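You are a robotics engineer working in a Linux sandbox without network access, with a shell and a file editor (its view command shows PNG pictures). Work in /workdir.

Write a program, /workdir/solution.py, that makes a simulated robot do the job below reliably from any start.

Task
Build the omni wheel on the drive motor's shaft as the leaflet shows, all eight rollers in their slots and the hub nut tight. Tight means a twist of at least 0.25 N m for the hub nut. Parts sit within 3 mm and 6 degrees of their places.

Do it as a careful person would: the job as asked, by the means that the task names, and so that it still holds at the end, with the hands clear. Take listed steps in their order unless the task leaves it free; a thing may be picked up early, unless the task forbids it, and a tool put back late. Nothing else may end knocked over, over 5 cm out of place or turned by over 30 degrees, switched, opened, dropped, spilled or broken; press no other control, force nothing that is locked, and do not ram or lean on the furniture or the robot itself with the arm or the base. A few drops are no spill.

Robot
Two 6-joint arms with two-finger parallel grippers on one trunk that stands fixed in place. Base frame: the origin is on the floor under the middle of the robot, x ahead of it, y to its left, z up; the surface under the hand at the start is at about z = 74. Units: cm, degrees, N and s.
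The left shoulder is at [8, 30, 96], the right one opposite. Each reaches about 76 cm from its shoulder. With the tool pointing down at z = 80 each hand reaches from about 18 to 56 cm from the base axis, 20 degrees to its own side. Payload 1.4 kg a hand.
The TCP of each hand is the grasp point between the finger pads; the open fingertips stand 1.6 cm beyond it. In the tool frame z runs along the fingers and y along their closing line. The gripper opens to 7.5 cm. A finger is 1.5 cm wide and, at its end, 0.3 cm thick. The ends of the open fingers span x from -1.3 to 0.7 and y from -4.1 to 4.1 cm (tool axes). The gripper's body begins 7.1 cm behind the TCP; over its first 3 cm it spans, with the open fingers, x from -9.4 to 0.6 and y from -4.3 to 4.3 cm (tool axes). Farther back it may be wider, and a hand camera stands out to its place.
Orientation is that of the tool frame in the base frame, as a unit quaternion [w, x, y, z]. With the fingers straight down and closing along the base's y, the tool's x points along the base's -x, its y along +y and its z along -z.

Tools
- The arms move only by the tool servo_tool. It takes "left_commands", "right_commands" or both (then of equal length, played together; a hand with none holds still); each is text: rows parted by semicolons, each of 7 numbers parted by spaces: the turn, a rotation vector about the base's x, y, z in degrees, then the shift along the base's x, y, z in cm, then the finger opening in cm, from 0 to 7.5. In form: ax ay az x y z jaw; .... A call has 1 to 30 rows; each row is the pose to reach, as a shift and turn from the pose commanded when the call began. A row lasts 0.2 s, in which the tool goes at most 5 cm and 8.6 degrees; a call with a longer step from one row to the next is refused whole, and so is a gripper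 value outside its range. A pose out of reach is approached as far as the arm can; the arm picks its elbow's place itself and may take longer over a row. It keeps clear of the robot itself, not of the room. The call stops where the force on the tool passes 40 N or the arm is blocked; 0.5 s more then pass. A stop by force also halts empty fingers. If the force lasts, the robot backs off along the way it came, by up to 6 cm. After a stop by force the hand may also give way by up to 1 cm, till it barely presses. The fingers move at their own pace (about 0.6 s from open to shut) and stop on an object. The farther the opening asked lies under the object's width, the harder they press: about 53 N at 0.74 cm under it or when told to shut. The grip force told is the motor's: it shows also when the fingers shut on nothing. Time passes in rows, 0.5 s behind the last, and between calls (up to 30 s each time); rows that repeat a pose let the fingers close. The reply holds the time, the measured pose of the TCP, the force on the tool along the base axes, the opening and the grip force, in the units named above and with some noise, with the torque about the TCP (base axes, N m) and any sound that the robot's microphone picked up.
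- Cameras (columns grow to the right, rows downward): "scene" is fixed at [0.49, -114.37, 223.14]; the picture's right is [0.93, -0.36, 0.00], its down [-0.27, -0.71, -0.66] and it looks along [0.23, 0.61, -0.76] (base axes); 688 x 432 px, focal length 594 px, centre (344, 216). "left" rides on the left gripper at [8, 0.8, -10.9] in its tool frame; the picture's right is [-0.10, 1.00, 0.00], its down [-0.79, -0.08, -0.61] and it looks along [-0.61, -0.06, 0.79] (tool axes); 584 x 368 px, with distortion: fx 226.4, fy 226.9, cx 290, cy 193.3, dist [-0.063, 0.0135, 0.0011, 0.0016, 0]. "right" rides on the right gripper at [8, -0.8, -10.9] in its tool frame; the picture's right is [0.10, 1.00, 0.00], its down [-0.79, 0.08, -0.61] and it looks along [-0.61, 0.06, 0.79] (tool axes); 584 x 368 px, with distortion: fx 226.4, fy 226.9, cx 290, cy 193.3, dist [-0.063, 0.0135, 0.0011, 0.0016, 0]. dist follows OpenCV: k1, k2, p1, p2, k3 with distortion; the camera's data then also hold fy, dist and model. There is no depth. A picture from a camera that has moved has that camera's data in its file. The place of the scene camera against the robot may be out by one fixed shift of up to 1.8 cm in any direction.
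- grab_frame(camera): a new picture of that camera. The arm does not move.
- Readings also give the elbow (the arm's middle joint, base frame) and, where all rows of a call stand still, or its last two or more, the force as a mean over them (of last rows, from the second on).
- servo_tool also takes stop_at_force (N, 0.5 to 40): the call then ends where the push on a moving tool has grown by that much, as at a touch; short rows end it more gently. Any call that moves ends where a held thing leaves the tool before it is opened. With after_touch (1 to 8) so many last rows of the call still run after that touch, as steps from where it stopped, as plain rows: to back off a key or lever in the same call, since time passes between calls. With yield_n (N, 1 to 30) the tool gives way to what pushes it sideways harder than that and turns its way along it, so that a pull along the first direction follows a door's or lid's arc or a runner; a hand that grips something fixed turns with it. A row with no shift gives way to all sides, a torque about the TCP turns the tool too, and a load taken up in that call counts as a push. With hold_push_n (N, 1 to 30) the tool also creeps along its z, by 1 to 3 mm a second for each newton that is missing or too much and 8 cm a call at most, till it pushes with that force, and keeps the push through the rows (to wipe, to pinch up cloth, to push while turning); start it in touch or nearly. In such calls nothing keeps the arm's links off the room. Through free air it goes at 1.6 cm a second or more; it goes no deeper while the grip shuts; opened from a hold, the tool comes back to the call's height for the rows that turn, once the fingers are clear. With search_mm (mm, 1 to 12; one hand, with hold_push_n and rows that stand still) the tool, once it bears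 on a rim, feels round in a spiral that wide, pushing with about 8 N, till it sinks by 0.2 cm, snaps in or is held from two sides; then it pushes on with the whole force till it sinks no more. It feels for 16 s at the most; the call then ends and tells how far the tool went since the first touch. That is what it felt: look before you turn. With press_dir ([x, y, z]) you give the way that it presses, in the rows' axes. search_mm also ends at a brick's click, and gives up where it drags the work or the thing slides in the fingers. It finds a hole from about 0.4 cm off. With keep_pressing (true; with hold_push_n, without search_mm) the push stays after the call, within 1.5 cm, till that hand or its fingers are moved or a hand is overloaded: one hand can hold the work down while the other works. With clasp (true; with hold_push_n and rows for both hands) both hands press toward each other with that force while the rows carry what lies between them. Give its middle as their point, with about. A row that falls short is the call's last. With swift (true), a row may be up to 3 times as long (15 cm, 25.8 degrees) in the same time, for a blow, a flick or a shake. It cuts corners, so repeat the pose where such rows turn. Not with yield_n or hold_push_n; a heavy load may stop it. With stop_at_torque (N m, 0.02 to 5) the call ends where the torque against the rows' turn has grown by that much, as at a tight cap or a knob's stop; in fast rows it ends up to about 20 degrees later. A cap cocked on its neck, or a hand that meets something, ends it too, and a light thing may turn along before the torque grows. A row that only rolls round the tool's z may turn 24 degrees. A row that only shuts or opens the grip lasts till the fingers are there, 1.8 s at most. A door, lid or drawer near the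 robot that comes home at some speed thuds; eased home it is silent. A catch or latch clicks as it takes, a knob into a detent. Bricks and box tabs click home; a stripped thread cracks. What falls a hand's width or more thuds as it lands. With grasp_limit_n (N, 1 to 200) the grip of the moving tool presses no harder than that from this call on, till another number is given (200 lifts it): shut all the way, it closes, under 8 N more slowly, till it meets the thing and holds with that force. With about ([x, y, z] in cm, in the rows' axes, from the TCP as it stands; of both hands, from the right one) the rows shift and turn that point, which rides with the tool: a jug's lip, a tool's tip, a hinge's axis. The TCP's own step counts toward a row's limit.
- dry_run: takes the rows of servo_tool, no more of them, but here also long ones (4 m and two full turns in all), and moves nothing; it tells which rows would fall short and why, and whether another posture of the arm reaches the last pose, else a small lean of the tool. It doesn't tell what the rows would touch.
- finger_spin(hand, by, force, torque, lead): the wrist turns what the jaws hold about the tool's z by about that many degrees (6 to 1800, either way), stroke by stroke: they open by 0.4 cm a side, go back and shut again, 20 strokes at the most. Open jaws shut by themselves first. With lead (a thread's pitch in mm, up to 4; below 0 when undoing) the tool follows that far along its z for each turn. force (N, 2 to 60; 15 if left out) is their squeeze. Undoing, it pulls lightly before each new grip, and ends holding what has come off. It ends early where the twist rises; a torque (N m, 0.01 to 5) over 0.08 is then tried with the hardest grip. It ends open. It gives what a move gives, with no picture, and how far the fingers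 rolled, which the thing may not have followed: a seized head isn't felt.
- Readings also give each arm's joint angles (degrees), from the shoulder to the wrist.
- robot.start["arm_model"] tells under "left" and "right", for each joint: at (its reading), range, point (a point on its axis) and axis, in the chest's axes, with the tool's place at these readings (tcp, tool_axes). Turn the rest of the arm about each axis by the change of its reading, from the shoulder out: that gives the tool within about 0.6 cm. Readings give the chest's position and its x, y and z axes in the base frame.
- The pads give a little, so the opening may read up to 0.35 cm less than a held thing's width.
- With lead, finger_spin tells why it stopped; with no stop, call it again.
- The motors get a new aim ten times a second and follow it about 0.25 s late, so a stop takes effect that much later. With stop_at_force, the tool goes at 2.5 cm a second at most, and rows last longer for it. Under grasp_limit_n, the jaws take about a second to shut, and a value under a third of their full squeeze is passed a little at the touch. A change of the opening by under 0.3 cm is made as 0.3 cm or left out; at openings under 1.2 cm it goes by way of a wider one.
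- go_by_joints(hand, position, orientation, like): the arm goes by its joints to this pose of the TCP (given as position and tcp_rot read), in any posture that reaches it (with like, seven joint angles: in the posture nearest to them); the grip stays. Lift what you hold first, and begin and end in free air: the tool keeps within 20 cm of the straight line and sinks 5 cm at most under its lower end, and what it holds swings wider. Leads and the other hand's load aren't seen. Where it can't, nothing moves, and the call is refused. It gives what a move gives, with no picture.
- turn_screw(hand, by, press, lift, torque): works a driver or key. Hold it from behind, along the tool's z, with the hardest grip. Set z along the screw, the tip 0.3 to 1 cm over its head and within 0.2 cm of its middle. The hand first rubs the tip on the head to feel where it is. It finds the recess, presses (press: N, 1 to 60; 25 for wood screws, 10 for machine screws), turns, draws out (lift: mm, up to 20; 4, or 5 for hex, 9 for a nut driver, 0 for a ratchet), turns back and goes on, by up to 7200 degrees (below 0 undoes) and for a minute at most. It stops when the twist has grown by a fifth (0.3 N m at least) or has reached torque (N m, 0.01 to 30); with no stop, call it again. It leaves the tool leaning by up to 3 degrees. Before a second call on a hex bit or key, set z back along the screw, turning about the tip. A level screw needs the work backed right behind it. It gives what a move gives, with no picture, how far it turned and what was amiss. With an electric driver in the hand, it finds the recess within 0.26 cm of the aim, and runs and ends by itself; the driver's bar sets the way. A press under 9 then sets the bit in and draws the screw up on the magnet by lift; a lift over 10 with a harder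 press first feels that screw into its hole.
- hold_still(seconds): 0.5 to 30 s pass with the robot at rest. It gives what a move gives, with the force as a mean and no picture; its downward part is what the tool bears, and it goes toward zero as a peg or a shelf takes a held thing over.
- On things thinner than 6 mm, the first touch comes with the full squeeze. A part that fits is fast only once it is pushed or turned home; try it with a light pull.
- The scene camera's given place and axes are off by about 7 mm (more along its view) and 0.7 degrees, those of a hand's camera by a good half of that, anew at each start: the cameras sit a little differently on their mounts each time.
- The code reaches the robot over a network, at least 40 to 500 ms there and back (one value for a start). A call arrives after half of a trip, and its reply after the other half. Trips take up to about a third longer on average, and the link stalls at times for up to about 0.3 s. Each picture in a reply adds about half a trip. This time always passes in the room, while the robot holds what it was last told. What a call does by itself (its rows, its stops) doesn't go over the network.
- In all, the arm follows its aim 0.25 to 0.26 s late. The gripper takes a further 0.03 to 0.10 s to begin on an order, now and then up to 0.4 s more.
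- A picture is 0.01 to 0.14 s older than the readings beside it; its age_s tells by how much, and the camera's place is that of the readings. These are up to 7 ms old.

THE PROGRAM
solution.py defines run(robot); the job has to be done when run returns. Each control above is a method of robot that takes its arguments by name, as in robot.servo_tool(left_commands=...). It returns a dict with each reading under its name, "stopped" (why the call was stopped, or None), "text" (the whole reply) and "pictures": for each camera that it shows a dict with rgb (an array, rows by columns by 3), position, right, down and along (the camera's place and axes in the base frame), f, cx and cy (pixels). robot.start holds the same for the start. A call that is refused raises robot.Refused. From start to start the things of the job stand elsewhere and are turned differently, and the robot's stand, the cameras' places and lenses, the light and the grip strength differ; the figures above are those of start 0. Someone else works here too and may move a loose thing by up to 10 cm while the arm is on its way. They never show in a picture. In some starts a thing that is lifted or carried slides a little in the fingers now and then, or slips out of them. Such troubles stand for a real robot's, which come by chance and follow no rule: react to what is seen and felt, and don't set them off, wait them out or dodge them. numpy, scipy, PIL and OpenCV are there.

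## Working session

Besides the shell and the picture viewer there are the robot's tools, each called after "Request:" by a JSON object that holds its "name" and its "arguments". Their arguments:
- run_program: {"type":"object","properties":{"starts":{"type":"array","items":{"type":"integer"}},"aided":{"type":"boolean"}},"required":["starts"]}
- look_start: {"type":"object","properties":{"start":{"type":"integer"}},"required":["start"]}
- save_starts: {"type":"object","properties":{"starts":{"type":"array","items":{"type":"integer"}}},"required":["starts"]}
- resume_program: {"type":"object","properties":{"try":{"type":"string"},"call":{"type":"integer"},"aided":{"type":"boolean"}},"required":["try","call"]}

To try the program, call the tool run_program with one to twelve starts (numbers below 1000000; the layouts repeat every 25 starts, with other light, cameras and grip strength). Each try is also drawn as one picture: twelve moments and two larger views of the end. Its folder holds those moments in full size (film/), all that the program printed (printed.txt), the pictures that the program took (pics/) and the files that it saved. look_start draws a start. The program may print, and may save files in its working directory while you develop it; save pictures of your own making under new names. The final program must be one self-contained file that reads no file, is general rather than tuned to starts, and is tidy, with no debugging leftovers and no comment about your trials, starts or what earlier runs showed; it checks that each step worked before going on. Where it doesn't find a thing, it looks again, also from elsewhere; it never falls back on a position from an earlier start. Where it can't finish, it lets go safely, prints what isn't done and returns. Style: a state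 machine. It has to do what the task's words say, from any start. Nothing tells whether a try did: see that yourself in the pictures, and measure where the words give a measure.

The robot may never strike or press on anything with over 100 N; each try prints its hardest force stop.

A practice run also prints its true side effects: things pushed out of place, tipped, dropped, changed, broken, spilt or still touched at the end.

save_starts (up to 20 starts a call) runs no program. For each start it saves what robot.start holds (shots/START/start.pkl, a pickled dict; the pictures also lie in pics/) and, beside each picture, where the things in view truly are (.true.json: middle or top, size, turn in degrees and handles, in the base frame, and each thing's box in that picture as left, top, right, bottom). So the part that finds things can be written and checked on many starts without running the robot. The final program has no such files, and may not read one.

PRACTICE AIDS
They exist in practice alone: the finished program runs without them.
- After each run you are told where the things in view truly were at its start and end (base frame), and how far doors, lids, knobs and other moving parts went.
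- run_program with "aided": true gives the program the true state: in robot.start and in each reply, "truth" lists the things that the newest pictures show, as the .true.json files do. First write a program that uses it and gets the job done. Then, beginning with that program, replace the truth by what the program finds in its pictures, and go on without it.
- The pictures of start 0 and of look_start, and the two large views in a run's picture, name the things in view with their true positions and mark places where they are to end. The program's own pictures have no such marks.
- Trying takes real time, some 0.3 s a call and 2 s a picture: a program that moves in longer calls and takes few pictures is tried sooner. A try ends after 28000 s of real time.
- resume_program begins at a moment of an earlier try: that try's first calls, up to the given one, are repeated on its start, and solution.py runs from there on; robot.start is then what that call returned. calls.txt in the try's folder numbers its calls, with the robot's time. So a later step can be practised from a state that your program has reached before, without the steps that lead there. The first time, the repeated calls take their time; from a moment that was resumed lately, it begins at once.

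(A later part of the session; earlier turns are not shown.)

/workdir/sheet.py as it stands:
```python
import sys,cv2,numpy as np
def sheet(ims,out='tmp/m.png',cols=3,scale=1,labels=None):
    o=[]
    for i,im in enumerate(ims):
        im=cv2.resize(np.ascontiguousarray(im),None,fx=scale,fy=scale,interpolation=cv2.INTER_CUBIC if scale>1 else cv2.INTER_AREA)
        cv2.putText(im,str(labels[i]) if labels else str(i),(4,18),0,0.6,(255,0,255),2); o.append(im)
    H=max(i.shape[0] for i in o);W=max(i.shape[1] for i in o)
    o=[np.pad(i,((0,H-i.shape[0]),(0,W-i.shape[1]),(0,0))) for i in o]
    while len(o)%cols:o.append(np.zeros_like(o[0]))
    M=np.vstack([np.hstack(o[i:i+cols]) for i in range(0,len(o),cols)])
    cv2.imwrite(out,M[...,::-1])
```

```bash
cd /workdir && cat src/d_arm.py src/f_plan.py
```

```text
# ---------------------------------------------------------------- arms

class Arm:
    """One arm: its kinematics, the error of its readings, and moves that allow for friction."""

    UPPER, FORE, WRIST = 26.4, np.hypot(24.5, 6.0), 7.4
    BEND = np.degrees(np.arctan2(6.0, 24.5))
    WRIST_TO_TCP = shift(4.4, 0, 16.63)
    LOW = np.array([-100.0, -40.0, 27.0, -86.0, -80.0, -115.0])
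    HIGH = np.array([100.0, 100.0, 160.0, 86.0, 80.0, 115.0])
    BACKLASH = np.array([0.17, 0, 0, 0.12, 0.12, 0.12])       # how far a link trails its motor
    FRICTION = np.array([0.45, 1.25, 0.52, 0.72, 0.72, 0.72])   # how far a link trails its aim
    STIFFNESS = np.radians([80.0, 80.0, 80.0, 10.0, 10.0, 10.0])   # N m for each degree
    LEVER = np.array([0.9, 0.9, 0.6, 0.4, 0.3, 0.15])         # cm at the tool for each degree

    def __init__(self, robot, name):
        self.robot, self.name = robot, name
        self.side = 1 if name == 'left' else -1
        self.base = np.array([6.0, 30.0 * self.side, 96.0])
        self.error = np.zeros(12)             # offsets of the joints, the base and the tool
        self.sag = np.array([0, -0.3, 0, 0, 0, 0])
        self.held = None
        self.gain = np.ones(3)
        self.q = self.aim = self.backward(self.read_pose(robot.start))
        self.jaw = 7.5
        self.take_readings(robot.start)
        self.given_mount = inv(self.read_pose(robot.start)) @ View(robot.start['pictures'][name]).pose
        self.mount = self.given_mount

    def forward(self, q):
        a = np.moveaxis(q, -1, 0)
        return (shift(*self.base) @ rot(2, a[0]) @ shift(2.0) @ rot(1, a[1]) @ shift(0, 0, self.UPPER)
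                @ rot(1, a[2] - self.BEND) @ shift(0, 0, self.FORE) @ rot(1, a[3] + self.BEND)
                @ shift(0, 0, self.WRIST) @ DOWN @ rot(0, a[4]) @ rot(2, a[5]) @ DOWN @ self.WRIST_TO_TCP)

    def backward(self, T):
        """Joint angles for a pose; a pose out of reach gives an elbow beyond its limit."""
        T = T @ inv(self.WRIST_TO_TCP)
        x, y, z = np.moveaxis(T[..., :3, 3] - self.base, -1, 0)
        azimuth = np.arctan2(y, x)
        M = rot(2, -np.degrees(azimuth)) @ T @ DOWN
        pitch = np.arctan2(M[..., 0, 2], M[..., 2, 2])
        r, z = np.hypot(x, y) - 2 + self.WRIST * np.sin(pitch), z + self.WRIST * np.cos(pitch)
        c = (r * r + z * z - self.UPPER ** 2 - self.FORE ** 2) / (2 * self.UPPER * self.FORE)
        e = np.arccos(np.clip(c, -1, 1))
        shoulder = np.arctan2(r, z) - np.arctan2(self.FORE * np.sin(e), self.UPPER + self.FORE * np.cos(e))
        elbow = e + np.radians(self.BEND)
        return np.degrees(np.stack([azimuth, shoulder, elbow, np.pi + pitch - shoulder - elbow,
                                    np.arcsin(np.clip(-M[..., 1, 2], -1, 1)),
                                    np.arctan2(M[..., 1, 0], M[..., 1, 1])], -1))

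    def true_pose(self, q, error=None):
        e = self.error if error is None else error
        return shift(*e[6:9]) @ self.forward(q + e[:6]) @ shift(*e[9:])

    def joints(self, T):
        """The readings at which the tool truly has pose T."""
        e = self.error
        return self.backward(shift(*-e[6:9]) @ T @ shift(*-e[9:])) - e[:6]

    def room(self, q):
        """Degrees left to the nearest joint limit."""
        return np.minimum(q - self.LOW, self.HIGH - q).min(-1)

    @property
    def pose(self):
        return self.true_pose(self.q)

    def read_pose(self, reply):
        w, x, y, z = reply[self.name + '_tcp_rot']
        return frame(Rotation.from_quat([x, y, z, w]).as_matrix(), reply[self.name + '_position'])

    def follow_motors(self, pose):
        """Updates the links' angles from the tool pose that the motors tell."""
        self.motors = self.backward(pose)
        self.q = np.clip(self.q, self.motors - self.BACKLASH, self.motors + self.BACKLASH)
        if self.held:
            self.held.pose = self.pose @ self.held.grip

    def take_readings(self, reply):
        self.follow_motors(self.read_pose(reply))
        self.width = reply[self.name + '_width']
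        self.squeeze = reply[self.name + '_gripper_force']
        self.force = np.array(reply[self.name + '_wrist_force'])
        self.torque = np.array(reply[self.name + '_torque'])

    def play(self, aims, rest=0, **options):
        """Sends joint aims as rows, then rests on the last; tells whether all of them ran."""
        aims = list(aims) + [aims[-1]] * rest
        for first in range(0, len(aims), 30):
            batch = np.array(aims[first:first + 30])
            rows = gap(self.forward(batch), self.forward(self.aim))
            text = ';'.join(' '.join('%.3f' % v for v in (*row, self.jaw)) for row in rows)
            reply = self.robot.servo_tool(**{self.name + '_commands': text}, **options)
            self.take_readings(reply)
            if reply['stopped']:
                self.aim = self.q + self.sag
                return False
            self.aim = batch[-1]
        return True

    def between(self, start, end, stride):
        """Joint aims from start to end, no more than stride cm apart."""
        poses = self.forward(np.linspace(start, end, 9))
        steps = gap(poses[1:], poses[:-1])
        count = 8 * max(norm(steps[:, 3:]).max() / stride, norm(steps[:, :3]).max() / min(2.5 * stride, 7.5))
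        return list(np.linspace(start, end, int(count) + 2)[1:])

    def lead(self, start, end):
        """The aim that brings the joints from start to rest at end."""
        return end + self.sag + self.FRICTION * np.clip((end - start) * self.LEVER / 0.02, -1, 1)

    def sweep(self, waypoints, stride=3.5, rest=3, **options):
        """Runs through the waypoints without feedback."""
        aims, legs = [self.aim], list(zip([self.q] + waypoints, waypoints))
        for start, end in legs:
            aims += self.between(aims[-1], self.lead(start, end), stride)
        done = self.play(aims[1:], rest, **options)
        for start, end in legs:
            self.q = np.where(np.abs(end - start) > 0.8, self.motors - np.sign(end - start) * self.BACKLASH, self.q)
        return done

    def glide(self, T, stride=0.8, **options):
        """Goes straight to a nearby pose in free air, learning how far the joints hang off their aims."""
        start, goal = self.q, self.joints(T)
        way = np.sign(goal - start) * (np.abs(goal - start) > 0.25)
        aim = np.where(way != 0, goal + self.sag + way * self.FRICTION, self.aim)
        done = self.play(self.between(self.aim, aim, stride), 3, **options)
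        if done:
            self.sag = self.sag + 0.5 * np.clip(goal - self.q, -1, 1) * (way != 0)
        return done

    def jacobian(self, point):
        """Turn and shift of a point of the tool for one degree of each joint."""
        at = shift(*point)
        return 100 * gap(self.true_pose(self.q + 0.01 * np.eye(6)) @ at, self.pose @ at)

    def give(self, point, force, torque=(0, 0, 0)):
        """How far the aims must lead the joints to bear on a point of the tool with a force and torque."""
        J = self.jacobian(point)
        return (J[:, :3] @ torque + np.degrees(J[:, 3:]) @ force / 100) / self.STIFFNESS

    def trim(self, goal, point, tolerance=0.06, slack=None):
        """Creeps with the finest joints till a point of the tool is at the goal, its height within slack.

        With no slack given, it ends over the goal, so that the shoulder alone brings it down there.
        """
        fine = [0, 3] if slack is None else [0, 2, 3]
        for _ in range(7):
            J = self.jacobian(point)[:, 3:]
            miss = goal - carry(self.pose, point)
            if slack is None:
                miss, J = miss - J[1] * miss[2] / J[1, 2], J - np.outer(J[:, 2], J[1]) / J[1, 2]
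            else:
                miss[2] -= np.clip(miss[2], -slack, slack)
            if norm(miss) < tolerance:
                return True
            want = np.zeros(6)
            want[fine] = np.linalg.solve(J[fine] @ J[fine].T + 0.002 * np.eye(len(fine)), J[fine] @ miss)
            way, size = np.sign(want), np.minimum(np.abs(want), 1.0)
            play = np.maximum(self.FRICTION - way * (self.aim - self.q - self.sag), 0)
            if not self.play([self.aim + way * np.minimum(3 * size, 0.8 * play + 0.7 * size)], 2):
                break
        return False

    def dip(self, depth):
        """Lowers the tool with the shoulder alone, which keeps it on a true line."""
        aim = self.aim.copy()
        aim[1] = self.q[1] + self.sag[1] + self.FRICTION[1] - depth / self.jacobian(np.zeros(3))[1, 5]
        return self.play(self.between(self.aim, aim, 0.25), 3)

    def bear(self, point, steps, rows=4):
        """Goes through steps of a tool pose and a force, with which a point of the tool bears on what it meets."""
        aims, q, last = [self.aim], self.q, np.zeros(6)
        for T, force in steps:
            goal, push = self.joints(T), self.give(point, force)
            way = np.clip((goal - q) / 0.15 + push / 0.3, -1, 1)
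            aim = goal + self.sag + way * self.FRICTION + push
            aims += self.between(aims[-1], aim, 0.45)
            q = goal
        return self.play(aims[1:], 3)

    def relax(self):
        """Takes all push off whatever the tool touches."""
        return self.play(self.between(self.aim, self.q + self.sag, 0.6), 1)

    def set_jaw(self, opening, **options):
        self.jaw = opening
        return self.play([self.aim], 2, **options)

    def snap(self):
        view = View(self.robot.grab_frame(camera=self.name)['pictures'][self.name], self.gain)
        self.follow_motors(view.pose @ inv(self.given_mount))
        view.arm, view.q, view.width = self, self.q, self.width
        return self.place_view(view)

    def place_view(self, view):
        """Gives a picture the camera's true pose and marks what the hand covers."""
        tool = self.true_pose(view.q)
        view.pose = tool @ self.mount
        view.fingers = [Thing(shape, tool @ shift(0, side * view.width / 2, 0)) for shape, side in zip(FINGERS, (1, -1))]
        view.palm = view.outline([], [carry(tool, PALM)]) > 0
        view.hand = cv2.dilate(view.outline(view.fingers) | view.palm, np.ones((5, 5))) > 0
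        view.hidden = cv2.dilate(view.outline([self.held] if self.held else []), np.ones((5, 5))) > 0
        view.hidden |= cv2.dilate(view.hand.astype(np.uint8), np.ones((3, 3))) > 0
        return view

    def calibrate_camera(self, views):
        """Sets the white balance by the table top and the camera's place on the hand by its fingers."""
        pixels = np.mgrid[10:views[0].size[0] - 10:8, 10:views[0].size[1] - 10:8].reshape(2, -1).T
        wood = []
        for view in views:
            spot = view.ground(pixels, TABLE)[:, :2]
            u, v = pixels[view.open_at(pixels) & ((spot > BENCH[0] + 5) & (spot < BENCH[1] - 5)).all(1)].T
            wood.append(view.rgb[v, u])
        wood = np.vstack(wood)
        light = wood.sum(1, keepdims=True) + 1
        gain = COLOURS[WOOD] / np.median(wood / light, 0) / np.median(light)
        self.gain = self.gain * gain
        for view in views:
            view.rgb *= gain.astype(np.float32)
        for ranges in ((16, 10, 6, 3, 2.1), (4, 3, 2.1, 2.1)):
            shifts, weights = [], []
            for view in views:
                tool = self.true_pose(view.q)
                base = cv2.dilate(view.palm.astype(np.uint8), np.ones((21, 21))) > 0
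                fit = Fit(view, view.fingers, [], view.fingers[0].pose, spread(0.1, 0.5), ranges, base)
                shifts.append(carry(inv(tool) @ fit.motion @ tool, [0, 0, 0.5]) - [0, 0, 0.5])
                weights.append(fit.quality)
            good = np.array(weights) >= np.median(weights)
            self.mount = shift(*-np.median(np.array(shifts)[good], 0)) @ self.mount
            for view in views:
                self.place_view(view)


# ---------------------------------------------------------------- planning

def hand_points():
    """Points of the hand: x, y, z, the finger they move with, and the clearance they need."""
    points = []
    for z in (1.6, 1.25, 0.9, 0.5, 0.1, -0.35, -0.8, -1.5, -2.2, -3.0, -3.8, -4.6, -5.3):
        back, front, thickness = (np.interp(-z, -FINGER_SECTIONS[:, 0], FINGER_SECTIONS[:, k]) for k in (1, 2, 3))
        for x, y, side in product(np.linspace(back, front, 6), (0, thickness), (1, -1)):
            points.append((x, side * y, z, side, 0.06 + 0.06 * (1.6 - z)))
    points += [(x, y, -7.2, 0, 1.0) for x in np.linspace(-9, 0.6, 7) for y in np.linspace(-6, 6, 9)]
    points += [(8.8, 0, -11.9, 0, 2.8), (5.5, 0, -14, 0, 2.0), (-4.4, 0, -13, 0, 5.0), (-4.4, 0, -17, 0, 5.0)]
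    return np.array(points)


HAND = hand_points()


def clearance(poses, opening, obstacles, most, load=None):
    """How much more room than it needs the hand has at each pose, up to most."""
    points, needs = HAND[:, :3] + HAND[:, 3:4] * [0, opening / 2, 0], HAND[:, 4]
    if load:
        extra = carry(load.grip, load.shape.edges[::max(1, len(load.shape.edges) // 250), :3])
        points, needs = np.vstack([points, extra]), np.r_[needs, np.zeros(len(extra))]
    points, needs = carry(poses, points).reshape(-1, 3), np.tile(needs, len(poses))
    room = np.minimum(points[:, 2] - TABLE - needs, most)
    for thing in obstacles:
        if (norm(poses[:, :3, 3] - thing.place) < thing.shape.radius + 23).any():
            room = np.minimum(room, thing.shape.distance(carry(inv(thing.pose), points), needs + most) - needs)
    return room.reshape(len(poses), -1).min(1)


def backed_off(poses, distance):
    """Tool poses drawn back as nearly upward as the fingers can slide off what is between them."""
    closing = poses[..., :3, 1]
    way = unit(np.array([0, 0, 1.0]) - closing * closing[..., 2:])
    return shift(*np.moveaxis(way * distance, -1, 0)) @ poses


def pinch(lean, height, inset):
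    """Tool pose that pinches a part's axis at a height, the inset from the fingertips, leaning along its x."""
    return shift(0, 0, height) @ rot(1, -lean) @ DOWN @ shift(0.025 + 0.354 * inset, 0, inset - 1.6)


def tip_inset(lean, depth):
    """The inset at which the leaning fingertips end the given depth under the pinch."""
    s, c = np.sin(np.radians(lean)), np.cos(np.radians(lean))
    return (depth - 0.66 * np.abs(s)) / (c + 0.354 * s)


class Handling:
    """How a kind of part is held and seated.

    grips are tool poses in the part's frame; turns are the turns of the part that make no difference.
    The tight fit begins at the height entry over the seat; from hover the part can move freely.
    """

    def __init__(self, width, openings, hover, entry, grips, grip_costs, turns, turn_costs=0.0):
        self.width, (self.opening, self.release), self.hover, self.entry = width, openings, hover, entry
        self.grips, self.grip_costs = np.array(grips), np.array(grip_costs)
        self.turns, self.turn_costs = np.array(turns), np.array(turn_costs)

    def rate(self, arm, pose, obstacles, opening, rise):
        """For each grip, the cost of holding a part at this pose in the best way, and the turn that takes."""
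        tools = pose @ self.turns[None] @ self.grips[:, None]
        room = np.minimum(arm.room(arm.joints(tools)), arm.room(arm.joints(shift(0, 0, rise) @ tools)))
        cost = np.where(room > 1.5, np.maximum(12 - room, 0) ** 2 / 50 + self.turn_costs, np.inf)
        free = np.full(cost.shape, 0.2)
        for distance in (0.1, 1.0, 2.5):
            alive = np.isfinite(cost) & (free > -0.3)
            if alive.any():
                free[alive] = np.minimum(free[alive], clearance(backed_off(tools[alive], distance), opening, obstacles, 0.2))
        cost += np.where(free > -0.3, 40 * (0.2 - free) ** 2, np.inf)
        return cost.min(1), self.turns[cost.argmin(1)]


LEANS = np.arange(-10.0, 51.0, 5.0)
LEAN_COSTS = ((LEANS - 16) / 18) ** 2
QUARTERS = rot(2, 90.0 * np.arange(4))
ROLLS = np.arange(-36.0, 37.0, 3.0)
COVER_GRIPS = pinch(LEANS, 1.3, tip_inset(LEANS, 0.62))
HANDLING = {
    HALF: Handling(2.6, (4.2, 3.8), 6.5, SQUARE_TOP - COLLAR,
                   pinch(LEANS, 2.1, tip_inset(LEANS, 0.78)), LEAN_COSTS, QUARTERS),
    ROLLER: Handling(2.6, (3.6, 3.15), 2.6, 1.37,
                     [*pinch(LEANS, 0, 0.8), *pinch(LEANS, 0, 0.55)], np.r_[LEAN_COSTS, LEAN_COSTS + 1],
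                     [*rot(0, ROLLS), *rot(2, 180.0) @ rot(0, ROLLS)], np.tile((ROLLS / 16) ** 2, 2)),
    COVER: Handling(5.2, (6.6, 6.2), 5.2, BOSS_TOP - HUB,
                    [*COVER_GRIPS, *rot(2, 45.0) @ COVER_GRIPS], np.tile(LEAN_COSTS, 2), QUARTERS),
    NUT: Handling(4.7, (6.2, 5.8), 3.6, STUD_TOP - COLLAR - HUB - COVER_HEIGHT,
                  pinch(LEANS, 1.15, tip_inset(LEANS, 0.8)), LEAN_COSTS, rot(2, 15 + 30.0 * np.arange(12))),
}


DIAGONALS = unit(np.array([(1, 1, 0), (1, -1, 0), (-1, 1, 0), (-1, -1, 0)], float))
for shape, slopes, slant, aside, drag, push in ((HALF, DIAGONALS, 5, 0.17, 3.0, 6), (COVER, DIAGONALS, 5, 0.3, 3.0, 6), (NUT, DIAGONALS, 4, 0.15, 2.0, 4),
                                   (ROLLER, np.array([(1.0, 0, 0), (-1, 0, 0)]), 7, -0.12, 1.5, 2)):
    h = HANDLING[shape]
    h.slopes, h.slant, h.aside, h.drag, h.push = slopes, slant, aside, drag, push


class Job:
    """One part's way into a seat: the arm, the grip, and the part's turn at both ends."""

    def __init__(self, cost, arm, part, seat, grip, turn_from, turn_to):
        self.cost, self.arm, self.part, self.seat = cost, arm, part, seat
        self.grip, self.turn_from, self.turn_to = grip, turn_from, turn_to
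        self.handling, self.slope = HANDLING[part.shape], np.zeros(3)


def raised(arm, q, height):
    """Joints that lift the tool to a height, drawing it in and leaning it only as far as need be."""
    T = arm.true_pose(q)
    if T[2, 3] >= height:
        return q
    plane = shift(*T[:3, 3]) @ rot(2, q[0])
    pull, lean = np.array(sorted(product(range(0, 21, 2), range(0, 41, 5)), key=lambda c: c[0] + 0.5 * c[1]), float).T
    options = arm.joints(plane @ shift(-pull, 0, height - T[2, 3]) @ rot(1, -lean) @ inv(plane) @ T)
    return options[np.argmax(np.minimum(arm.room(options), 3))]


def route(arm, goal, obstacles):
    """Waypoints of the lowest way to the goal joints that keeps well clear of things."""
    best = (-np.inf, None)
    for height in (0, TABLE + 11, TABLE + 15, TABLE + 20, TABLE + 26):
        waypoints = [raised(arm, arm.q, height), raised(arm, goal, height), goal]
        poses = arm.true_pose(np.array([q for a, b in zip([arm.q] + waypoints, waypoints) for q in arm.between(a, b, 1.2)]))
        free = clearance(poses, max(arm.width, arm.jaw), obstacles, 2.0, arm.held)
        ends = np.minimum(norm(poses[:, :3, 3] - poses[0, :3, 3]) + 2 * free[0],
                          norm(poses[:, :3, 3] - poses[-1, :3, 3]) + 2 * free[-1])
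        spare = (free - np.minimum(0.5 * ends - 0.5, 1.8)).min()
        if spare >= 0:
            return waypoints
        best = max(best, (spare, waypoints), key=lambda option: option[0])
    return best[1]


def viewpoint(arm, target, obstacles, distance, side=0.0, slant=30.0, roll=0.0):
    """Joints from which the camera sees the target, about as asked: how far, from which side and how steeply."""
    offsets = np.array(list(product((0, -4, 4, 8, 13), range(-60, 61, 15), (0, -10, 10, 20, 30), (0, -20, 20))), float)
    far, turn, lean, twist = (offsets + [distance, side, slant, roll]).T
    bearing = np.degrees(np.arctan2(*(target - arm.base)[1::-1]))
    camera = shift(*target) @ rot(2, bearing + turn) @ rot(1, -lean) @ rot(2, twist) @ shift(0, 0, far)
    tools = camera @ rot(1, 17.0) @ DOWN @ shift(*-arm.mount[:3, 3])
    q = arm.joints(tools)
    cost = ((offsets / [4, 25, 12, 25]) ** 2).sum(1) + np.where((arm.room(q) > 3) & (tools[:, 0, 3] < 64), 0, np.inf)
    order = np.argsort(cost)[:min(40, np.isfinite(cost).sum())]
    clear = order[clearance(tools[order], 7.5, obstacles, 2.5, arm.held) > 2] if len(order) else order
    return q[clear[0]] if len(clear) else None
```

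```bash
cd /workdir && cat src/g_task.py dev.py dbg.py; cat solution.py; cat tmp/o.py
```

```text
# ---------------------------------------------------------------- the job

SURVEY = [(15, 26, 100, 0), (-35, 26, 100, 0), (-25, 38, 98, 5), (8, 38, 98, 5)]   # bearing, reach, height, lean
CLOSE_VIEWS = [(26, -50, 25, -30), (22, -20, 45, 0), (26, 10, 20, 0), (22, 40, 40, 20), (26, 60, 25, 30)]
PARK = (45, 25, 100, 0)
SEATS = ['half', *range(8), 'cover', 'nut']
SEAT_SHAPES = {'half': HALF, 'cover': COVER, 'nut': NUT, **dict.fromkeys(range(8), ROLLER)}
SEAT_POSES = {'half': np.eye(4), 'cover': shift(0, 0, HUB), 'nut': shift(0, 0, HUB + COVER_HEIGHT), **dict(enumerate(SLOTS))}


class Builder:
    """The state machine. Each state is a method that returns the next state."""

    def __init__(self, robot):
        self.arms = [Arm(robot, 'left'), Arm(robot, 'right')]
        self.motor, self.cradles, self.loose, self.mounted = None, [], [], {}
        self.job, self.tight = None, False

    def run(self, state=None):
        state = state or self.survey
        while state:
            state = state()

    # ---- what is where

    def things(self, *but):
        known = [self.motor, *self.cradles, *self.loose, *self.mounted.values()]
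        return [t for t in known if t and t.grip is None and t not in but]

    def seat_pose(self, seat):
        base = self.mounted['half'].pose if 'half' in self.mounted else self.motor.pose @ shift(0, 0, COLLAR)
        return base @ SEAT_POSES[seat]

    def look(self, arm):
        """Takes a picture and notes how the held part lies in the fingers."""
        view = arm.snap()
        part = arm.held
        if part:
            spin = 0.01 if part.shape is ROLLER else 1.0
            axes = arm.pose @ frame(np.array([part.grip[:3, 0], [0, 1, 0], np.cross(part.grip[:3, 0], [0, 1, 0])]).T, np.zeros(3)) if part.shape is ROLLER else arm.pose
            sigma = spread([spin, 4.0, 1.5], [0.25, 0.05, 0.25], axes)
            fit = Fit(view, [part], view.fingers + self.things(), part.pose, sigma, (10, 6, 4, 3, 2, 2), view.hand)
            if fit.quality > 0.4:
                part.pose, part.grip = fit.pose, inv(arm.pose) @ fit.pose
                arm.place_view(view)
        return view

    def see_wheel(self, view):
        """Corrects where the motor and all on it are for the arm that took the picture."""
        wheel = [part for seat, part in self.mounted.items() if seat != 'nut'] or [self.motor]
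        prior = level(wheel[0].pose, TABLE + COLLAR * bool(self.mounted))
        fit = Fit(view, wheel, self.things(*wheel), prior, spread([0.5, 0.5, 2], [0.6, 0.6, 0.25]), (12, 8, 5, 3, 2, 2))
        if fit.quality < GOOD_FIT:
            return False
        motion = fit.motion
        for thing in [self.motor, *self.mounted.values()]:
            thing.pose = motion @ thing.pose
        return True

    def see_loose(self, view, part):
        """Corrects where a loose part lies, with its cradle if it has one."""
        group = [part.cradle, *(r for r in self.loose if r.cradle is part.cradle)] if part.cradle else [part]
        sigma = spread([0.5, 0.5, 3], [0.6, 0.6, 0.2])
        starts = group[0].pose @ rot(2, np.array([0.0, -10, 10] if part.shape is NUT else [0.0]))
        fits = [Fit(view, [t.moved(T @ inv(starts[0])) for t in group], self.things(*group), level(T, TABLE), sigma, (12, 8, 5, 3, 2, 2)) for T in starts]
        fit = max(fits, key=lambda f: f.evidence)
        if fit.quality < GOOD_FIT:
            return False
        motion = fit.pose @ inv(starts[0])
        for thing in group:
            thing.pose = motion @ thing.pose
        return True

    # ---- moving about

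    def station(self, arm, bearing, reach, height, lean):
        return arm.joints(shift(*arm.base[:2], 0) @ rot(2, 1.0 * bearing * arm.side) @ shift(reach, 0, height) @ rot(1, -1.0 * lean) @ DOWN)

    def travel(self, arm, goal, rest=3):
        """Takes an arm to the goal joints, after the other arm has made way."""
        for other in self.arms:
            if other is not arm:
                self.park(other)
        if not arm.sweep(route(arm, goal, self.things()), rest=rest):
            raise Setback('the %s arm was stopped on its way' % arm.name)

    def park(self, arm):
        goal = self.station(arm, *PARK)
        if np.abs(arm.q - goal).max() > 6:
            arm.sweep(route(arm, goal, self.things()), rest=0)

    # ---- states

    def survey(self):
        for arm in self.arms:
            arm.sweep([raised(arm, arm.q, 98.0), self.station(arm, *PARK)], rest=0)
        views, fits = [], []
        for arm in self.arms:
            for station, arm.jaw in zip(SURVEY, (7.5, 6.0, 7.5, 6.0)):
                self.travel(arm, self.station(arm, *station))
                views.append(arm.snap())
            arm.calibrate_camera(views[-len(SURVEY):])
        big = (MOTOR, HALF, COVER, CRADLE)
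        fits = [fit for view in views for fit in sightings(view, big, spread(5, 2))]
        self.map_out(views, fits)
        for arm in self.arms[::-1]:
            for distance, side, slant, roll in CLOSE_VIEWS:
                goal = viewpoint(arm, self.motor.place + [0, 0, 3], self.things(), distance, side, slant, roll)
                if goal is not None:
                    self.travel(arm, goal)
                    views.append(arm.snap())
                    fits += sightings(views[-1], big, spread(5, 2))
        self.map_out(views, fits)
        nuts = clusters([fit for view in views for fit in sightings(view, [NUT], spread(1, 0.3))], NUT, 1, 4)
        self.loose += [Thing(NUT, level(group[0].pose, TABLE)) for group in nuts]
        return self.choose

    def map_out(self, views, fits):
        groups = [group for shape in (MOTOR, HALF, COVER, CRADLE) for group in clusters(fits, shape, 1 + (shape is CRADLE), 9)]
        found = [Thing(group[0].shape, pose) for group, pose in zip(groups, calibrate(self.arms, groups))]
        for view in views:
            view.arm.place_view(view)
        self.motor = next((t for t in found if t.shape is MOTOR), None)
        self.cradles = [t for t in found if t.shape is CRADLE]
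        self.loose = [t for t in found if t.shape in (HALF, COVER)] + [r for c in self.cradles for r in cradle_rollers(c)]

    def options(self, parts, seats):
        """The cheapest job for each part and seat."""
        handling = HANDLING[parts[0].shape]
        jobs = [[None] * len(seats) for _ in parts]
        for arm in self.arms:
            takes = [handling.rate(arm, part.pose, self.things(*[part] * (part.shape in (ROLLER, NUT))), handling.opening, 2.5) for part in parts]
            for j, seat in enumerate(seats):
                pose = self.seat_pose(seat)
                body = [Thing(parts[0].shape, pose)] * (parts[0].shape in (HALF, COVER))
                cost_to, turn_to = handling.rate(arm, pose, self.things(*parts) + body, handling.release, handling.hover)
                for i, (cost_from, turn_from) in enumerate(takes):
                    costs = cost_from + cost_to + handling.grip_costs
                    k = costs.argmin()
                    if jobs[i][j] is None or costs[k] < jobs[i][j].cost:
                        jobs[i][j] = Job(costs[k], arm, parts[i], seat, handling.grips[k], turn_from[k], turn_to[k])
        return jobs

    def choose(self):
        open_seats = [seat for seat in SEATS if seat not in self.mounted]
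        if not open_seats:
            return None
        shape = SEAT_SHAPES[open_seats[0]]
        seats = [seat for seat in open_seats if SEAT_SHAPES[seat] is shape]
        parts = [part for part in self.loose if part.shape is shape]
        jobs = self.options(parts, seats)
        costs = np.array([[min(job.cost, 100) for job in row] for row in jobs])
        chosen = [jobs[i][j] for i, j in zip(*linear_sum_assignment(costs))]
        self.job = min(chosen, key=lambda job: job.cost + 3 * (self.job is not None and job.arm is not self.job.arm))
        if not np.isfinite(self.job.cost):
            raise Setback('no way')
        return self.fetch

    def fetch(self):
        job = self.job
        arm, part = job.arm, job.part
        grasp = lambda: part.pose @ job.turn_from @ job.grip
        arm.jaw = job.handling.opening
        self.travel(arm, raised(arm, arm.joints(backed_off(grasp(), 2.5)), grasp()[2, 3] + 5))
        for distance in (2.5, 0.0):
            if not self.see_loose(self.look(arm), part):
                raise Setback('the %s is not where it was' % part.shape.name)
            arm.glide(backed_off(grasp(), distance))
        arm.trim(grasp()[:3, 3], np.zeros(3), 0.08, 0.1)
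        arm.set_jaw(0.0)
        if abs(arm.width - job.handling.width) > 0.5:
            raise Setback('the fingers missed the %s' % part.shape.name)
        part.grip = inv(job.grip)
        part.grip[[0, 2], 3] = (inv(arm.pose) @ part.pose)[[0, 2], 3]
        arm.held, part.cradle = part, None
        arm.glide(shift(0, 0, 2.5) @ arm.pose)
        self.look(arm)
        return self.carry

    def over_seat(self, height, slant=0.0, aside=0.0):
        """The tool pose that holds the part at a height over its seat, slanted down its slope and set aside."""
        job = self.job
        step = np.r_[np.cross([0, 0, 1], job.slope) * slant, job.slope * aside + [0, 0, height]]
        return nudge(self.seat_pose(job.seat) @ job.turn_to, step) @ inv(job.part.grip)

    def offset(self):
        """Where the held part is from its seat."""
        return self.job.part.place - self.seat_pose(self.job.seat)[:3, 3]

    def carry(self):
        job = self.job
        arm, hover = job.arm, job.handling.hover
        slopes = job.handling.slopes @ self.seat_pose(job.seat)[:3, :3].T
        rooms = []
        for job.slope in slopes:
            rooms.append(arm.room(arm.joints(self.over_seat(job.handling.entry + 0.6, job.handling.slant))))
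        job.slope = slopes[np.argmax(rooms)]
        self.travel(arm, raised(arm, arm.joints(self.over_seat(hover)), self.over_seat(hover + 1)[2, 3]))
        self.see_wheel(self.look(arm))
        arm.glide(self.over_seat(hover))
        return self.seat

    def align(self, height, slant, aside, tolerance):
        """Brings the held part to a height over its seat by sight, slanted and set aside along its slope."""
        arm, part = self.job.arm, self.job.part
        arm.glide(self.over_seat(height, slant, aside))
        for _ in range(4):
            self.see_wheel(self.look(arm))
            goal = self.over_seat(height, slant, aside) @ part.grip
            miss = gap(goal, part.pose)
            if norm(miss[3:5]) < tolerance and abs(miss[5]) < 0.25 and norm(miss[:3]) < 1.5:
                return True
            if norm(miss[3:]) > 0.35 or norm(miss[:3]) > 1.2:
                arm.glide(self.over_seat(height, slant, aside))
            arm.trim(goal[:3, 3], part.grip[:3, 3], 0.6 * tolerance, 0.12)
        return False

    def seat(self):
        job = self.job
        arm, part, way = job.arm, job.part, job.handling
        for attempt in range(4):
            if part.shape is HALF and self.offset()[2] > STUD_TOP - COLLAR:
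                self.align(STUD_TOP - COLLAR + 0.5, 0, 0, 0.12)
            self.align(way.entry + 0.65, way.slant, way.aside, 0.1)
            point, down = part.grip[:3, 3], np.array([0, 0, -1.0])
            drag = -np.sign(way.aside) * job.slope
            arm.bear(point, [(self.over_seat(way.entry, way.slant, way.aside), 1.5 * down)])
            arm.bear(point, [(self.over_seat(way.entry, way.slant), 1.5 * down + way.drag * drag)])
            if self.offset()[2] < way.entry - 0.15:
                arm.bear(point, [(self.over_seat(way.entry - 0.4), 2 * down + drag), (self.over_seat(0), way.push * down)])
                self.look(arm)
                if self.offset()[2] < 0.3:
                    return self.release
            arm.relax()
        raise Setback('it does not go in')

    def release(self):
        job = self.job
        arm, part = job.arm, job.part
        arm.relax()
        arm.held = part.grip = None
        arm.set_jaw(job.handling.release)
        arm.glide(backed_off(arm.pose, 2.5))
        self.loose.remove(part)
        part.pose = self.seat_pose(job.seat)
        self.mounted[job.seat] = part
        self.see_wheel(self.look(arm))
        return self.choose


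def run(robot):
    Builder(robot).run()
"""logging wrapper around omni.py"""
import sys,os,pickle,time,traceback,json
sys.path.insert(0,'/workdir')
from dbg import *
LOG=open('dev.txt','w'); CALLS=[]; STATE={'n':0,'t':0,'truth':None}
def log(*a): print(*a,file=LOG,flush=True)
def f2(v): return '['+' '.join('%.2f'%x for x in np.ravel(v))+']'
class Rec:
    def __init__(s,r): s.r=r; s.start=r.start; s.Refused=r.Refused; CALLS.append(('start',None,r.start))
    def __getattr__(s,name):
        def call(**kw):
            out=getattr(s.r,name)(**kw); STATE['n']+=1; STATE['t']=out.get('time',STATE['t']); STATE['last']=out
            CALLS.append((name,kw,{k:v for k,v in out.items()}))
            if out.get('stopped'): log('    !! stopped',STATE['n'],out['stopped'])
            tx=out.get('text','')
            for line in tx.split('\n'):
                if 'sound' in line.lower() or 'heard' in line.lower(): log('    !!',STATE['n'],line)
            if name=='grab_frame': STATE['truth']=out.get('truth')
            return out
        return call
B=[None]; VIEW=[None,[]]
def flush():
    v,fits=VIEW
    if v is not None: cv2.imwrite('v%04d.jpg'%v.n,draw(v,fits)[:600,:,::-1],[cv2.IMWRITE_JPEG_QUALITY,85])
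    VIEW[:]=[None,[]]
def wrapm(cls,name,after,before=None):
    f=getattr(cls,name,None)
    if f is None: return
    def g(self,*a,**k):
        if before: before(self,*a,**k)
        r=f(self,*a,**k); after(self,r,*a,**k); return r
    g.__name__=name; setattr(cls,name,g)
def where(arm):
    b=B[0]; s='f%s w%.2f'%(f2(arm.force),arm.width)
    if arm.held and b.job and b.job.seat in omni.SEAT_POSES:
        S=b.seat_pose(b.job.seat); g=gap(arm.held.pose,S@b.job.turn_to)
        if norm(g[3:])<8: s='off%s rot%s '%(f2(g[3:]@S[:3,:3]),f2(g[:3]@S[:3,:3]))+s
    return s
def snapped(arm,v):
    flush(); v.n=STATE['n']; VIEW[0]=v
    T=STATE['truth']; b=B[0]
    if T and b.job:
        T=T['things'] if isinstance(T,dict) else T
        H=[t for t in T if t['name']=='slotted wheel half']
        nm={ROLLER:'roller',HALF:'slotted wheel half',COVER:'wheel cover',NUT:'hub nut'}[b.job.part.shape]
        P=sorted([t for t in T if t['name']==nm],key=lambda t:norm(t['centre']-b.job.part.place))
        if P:
            s='   truth %s yaw %s tilt %s'%(P[0]['centre'],P[0]['yaw'],P[0]['tilt'])
            if H and 'half' in b.mounted and b.job.seat in omni.SEAT_POSES:
                S=shift(*H[0]['centre'])@shift(0,0,-1.4)@rot(2,heading(b.mounted['half'].pose)+wrap(H[0]['yaw']-heading(b.mounted['half'].pose),90))@SEAT_POSES[b.job.seat]
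                s+=' off'+f2(carry(inv(S),P[0]['centre'])-[0,0,{ROLLER:0,COVER:.88,NUT:.88,HALF:1.4}[b.job.part.shape]])
            log(s)
def fitted(f,r,view,group,*a,**k):
    if view is VIEW[0] and f.quality>.2: VIEW[1].append(f)
    if B[0].job and hasattr(view,'n'): log('   fit',view.n,group[0].shape.name,'q%.2f n%.0f b%.2f'%(f.quality,f.seen,f.bias),f2(gap(f.pose,group[0].pose)))
wrapm(Arm,'snap',snapped); wrapm(Fit,'__init__',fitted)
for m in('glide','trim','dip','bear','relax','set_jaw','sweep'): wrapm(Arm,m,lambda a,r,*x,m=m,**k:B[0].job and log('  ',m,STATE['n'],'' if r else 'FALSE',where(a)))
def chosen(b,r):
    j=b.job
    if j: log(' job',j.arm.name,j.part.shape.name,f2(j.part.place),'->',j.seat if np.ndim(j.seat)==0 else f2(j.seat[:3,3]),'cost %.1f lean %.0f'%(j.cost,180-tilt(j.grip)),'tilts %.0f %.0f'%(tilt(j.turn_from),tilt(j.turn_to)))
wrapm(Builder,'choose',chosen)
wrapm(Builder,'survey',lambda b,r:[log(' ',t.shape.name,f2(t.place),'%.1f'%heading(t.pose)) for t in b.things() if t.shape is not ROLLER]+[log(' err',f2(a.error),f2((a.mount-a.given_mount)[:3,3])) for a in b.arms])
def snapshot(b,name):
    for a in b.arms: a.robot=None
    names={id(v):k for k,v in vars(omni).items() if isinstance(v,Shape)}; names.update({id(h):('H',s.name) for s,h in HANDLING.items()})
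    class P(pickle.Pickler):
        def persistent_id(s,o): return names.get(id(o))
    try: P(open('s%04d_%s.pkl'%(STATE['n'],name),'wb')).dump({k:v for k,v in vars(b).items() if k not in('views','fits')})
    finally:
        for a in b.arms: a.robot=STATE['robot']
def restore(path,robot):
    class U(pickle.Unpickler):
        def persistent_load(s,k): return [h for sh,h in HANDLING.items() if sh.name==k[1]][0] if isinstance(k,tuple) else getattr(omni,k)
    b=Builder.__new__(Builder); vars(b).update(U(open(path,'rb')).load())
    for a in b.arms: a.robot=robot
    return b
for m in('survey','choose','fetch','carry','seat','release','verify','recover','search','engage','tighten','inspect','finish','put_down'):
    def before(b,*a,m=m):
        log('%s @%d t=%.0f'%(m.upper(),STATE['n'],STATE['t']))
        if m in('choose','seat','engage','tighten','recover','inspect'): snapshot(b,m)
    wrapm(Builder,m,lambda *a:None,before)
_si=Setback.__init__
def si(s,*a): _si(s,*a); log('** SETBACK',STATE['n'],*a); print('setback@%d'%STATE['n'],*a)
Setback.__init__=si
def run(robot,resume=None,body=None):
    r=STATE['robot']=Rec(robot); t=time.time()
    try:
        if resume:
            base=os.path.basename(resume); STATE['n']=int(base[1:5]); b=B[0]=restore(resume,r)
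            if body: body(b)
            else: b.run(getattr(b,base[6:-4]))
        else:
            b=B[0]=Builder(r); b.run()
    except Exception: log(traceback.format_exc()); print(traceback.format_exc()[-600:])
    flush(); pickle.dump(CALLS,open('calls.pkl','wb')); print('mounted',list(B[0].mounted),'real %.0f s'%(time.time()-t))
from omni import *
import omni,pickle,json,time
from sheet import sheet
np.set_printoptions(precision=2,suppress=True,linewidth=200)
def draw(view,fits=(),scale=2,alpha=1.3):
    im=cv2.resize(cv2.convertScaleAbs(view.rgb,alpha=alpha),None,fx=scale,fy=scale,interpolation=cv2.INTER_CUBIC)
    for f in fits:
        if not hasattr(f,'points') or len(f.points)<8: continue
        for u,s in zip(view.project(carry(f.pose,f.points)),f.signed):
            cv2.circle(im,tuple(int(round(x*8)) for x in (u+.5)*scale-.5),6,(255,0,0) if s else (0,255,0),-1,cv2.LINE_AA,3)
    return im
def truth(s):
    tr={}
    for c in('scene','left','right'):
        for t in json.load(open(f'/workdir/shots/{s%25}/pics/000_{c}.true.json'))['things']: tr[(t['name'],round(t['centre'][0]),round(t['centre'][1]))]=t
    return list(tr.values())
class Replay:
    """feeds logged replies back"""
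        s.C=pickle.load(open(path,'rb')); s.start=s.C[0][2]; s.n=0; s.Refused=RuntimeError
    def __getattr__(s,name):
        def call(**kw):
            s.n+=1
            while s.C[s.n][0]!=name: s.n+=1
            return s.C[s.n][2]
        return call
def logged_views(path,upto=41):
    """survey views of a run, calibrated"""
    C=pickle.load(open(path,'rb'))
    class R: start=C[0][2]
    b=Builder(R); views=[]; last=None
    for n,(name,kw,out) in enumerate(C[:upto+1]):
        if name=='servo_tool': last=out
        if name=='grab_frame':
            a=b.arms[kw['camera']=='right']; a.take_readings(last)
            class G:
                def grab_frame(camera): return out
            a.robot=G; views.append(a.snap()); views[-1].n=n
            if len(views) in(4,8): a.calibrate_camera(views[-4:])
    return b,views
import sys
sys.path.insert(0,'/workdir')
import dev
from dev import *
def tr(b):
    T=[t for t in STATE['last'].get('truth',[]) if t['name'] in('hub nut','slotted wheel half')]
    return [(t['centre'][2],t['yaw']) for t in T]
def body(b):
    job=b.job; arm=job.arm; S,grip,h,y=b.dbg
    arm.set_jaw(0,grasp_limit_n=200); print(arm.width,arm.squeeze)
    T0=arm.pose; c=shift(*S[:3,3])
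    for a in [*range(2,41,2)]:
        q=arm.joints(c@rot(2,-1.*a)@inv(c)@T0)
        arm.play([arm.lead(arm.q,q)],3)
        r=STATE['last']; extra=[l for l in r['text'].split('\n') if 'sound' in l or 'hear' in l or 'stopped' in l]
        print(a,'%.1f'%-gap(arm.pose,T0)[2],arm.width,arm.torque,arm.force,tr(b),extra)
def run(robot): dev.run(robot,'/workdir/runs/022_start6/s0607_tighten.pkl',body)
import sys,glob; sys.path.insert(0,'/workdir')
import cv2
from sheet import sheet
run=glob.glob('runs/%s_*'%sys.argv[1])[0] if '_' not in sys.argv[1] else 'runs/'+sys.argv[1]
ns=[int(a) for a in sys.argv[2:]]
ims=[cv2.imread('%s/v%04d.jpg'%(run,n))[...,::-1][:,200:1000] for n in ns]
sheet(ims,cols=2 if len(ns)<5 else 3,scale=1 if len(ns)<3 else .75,labels=ns)
```

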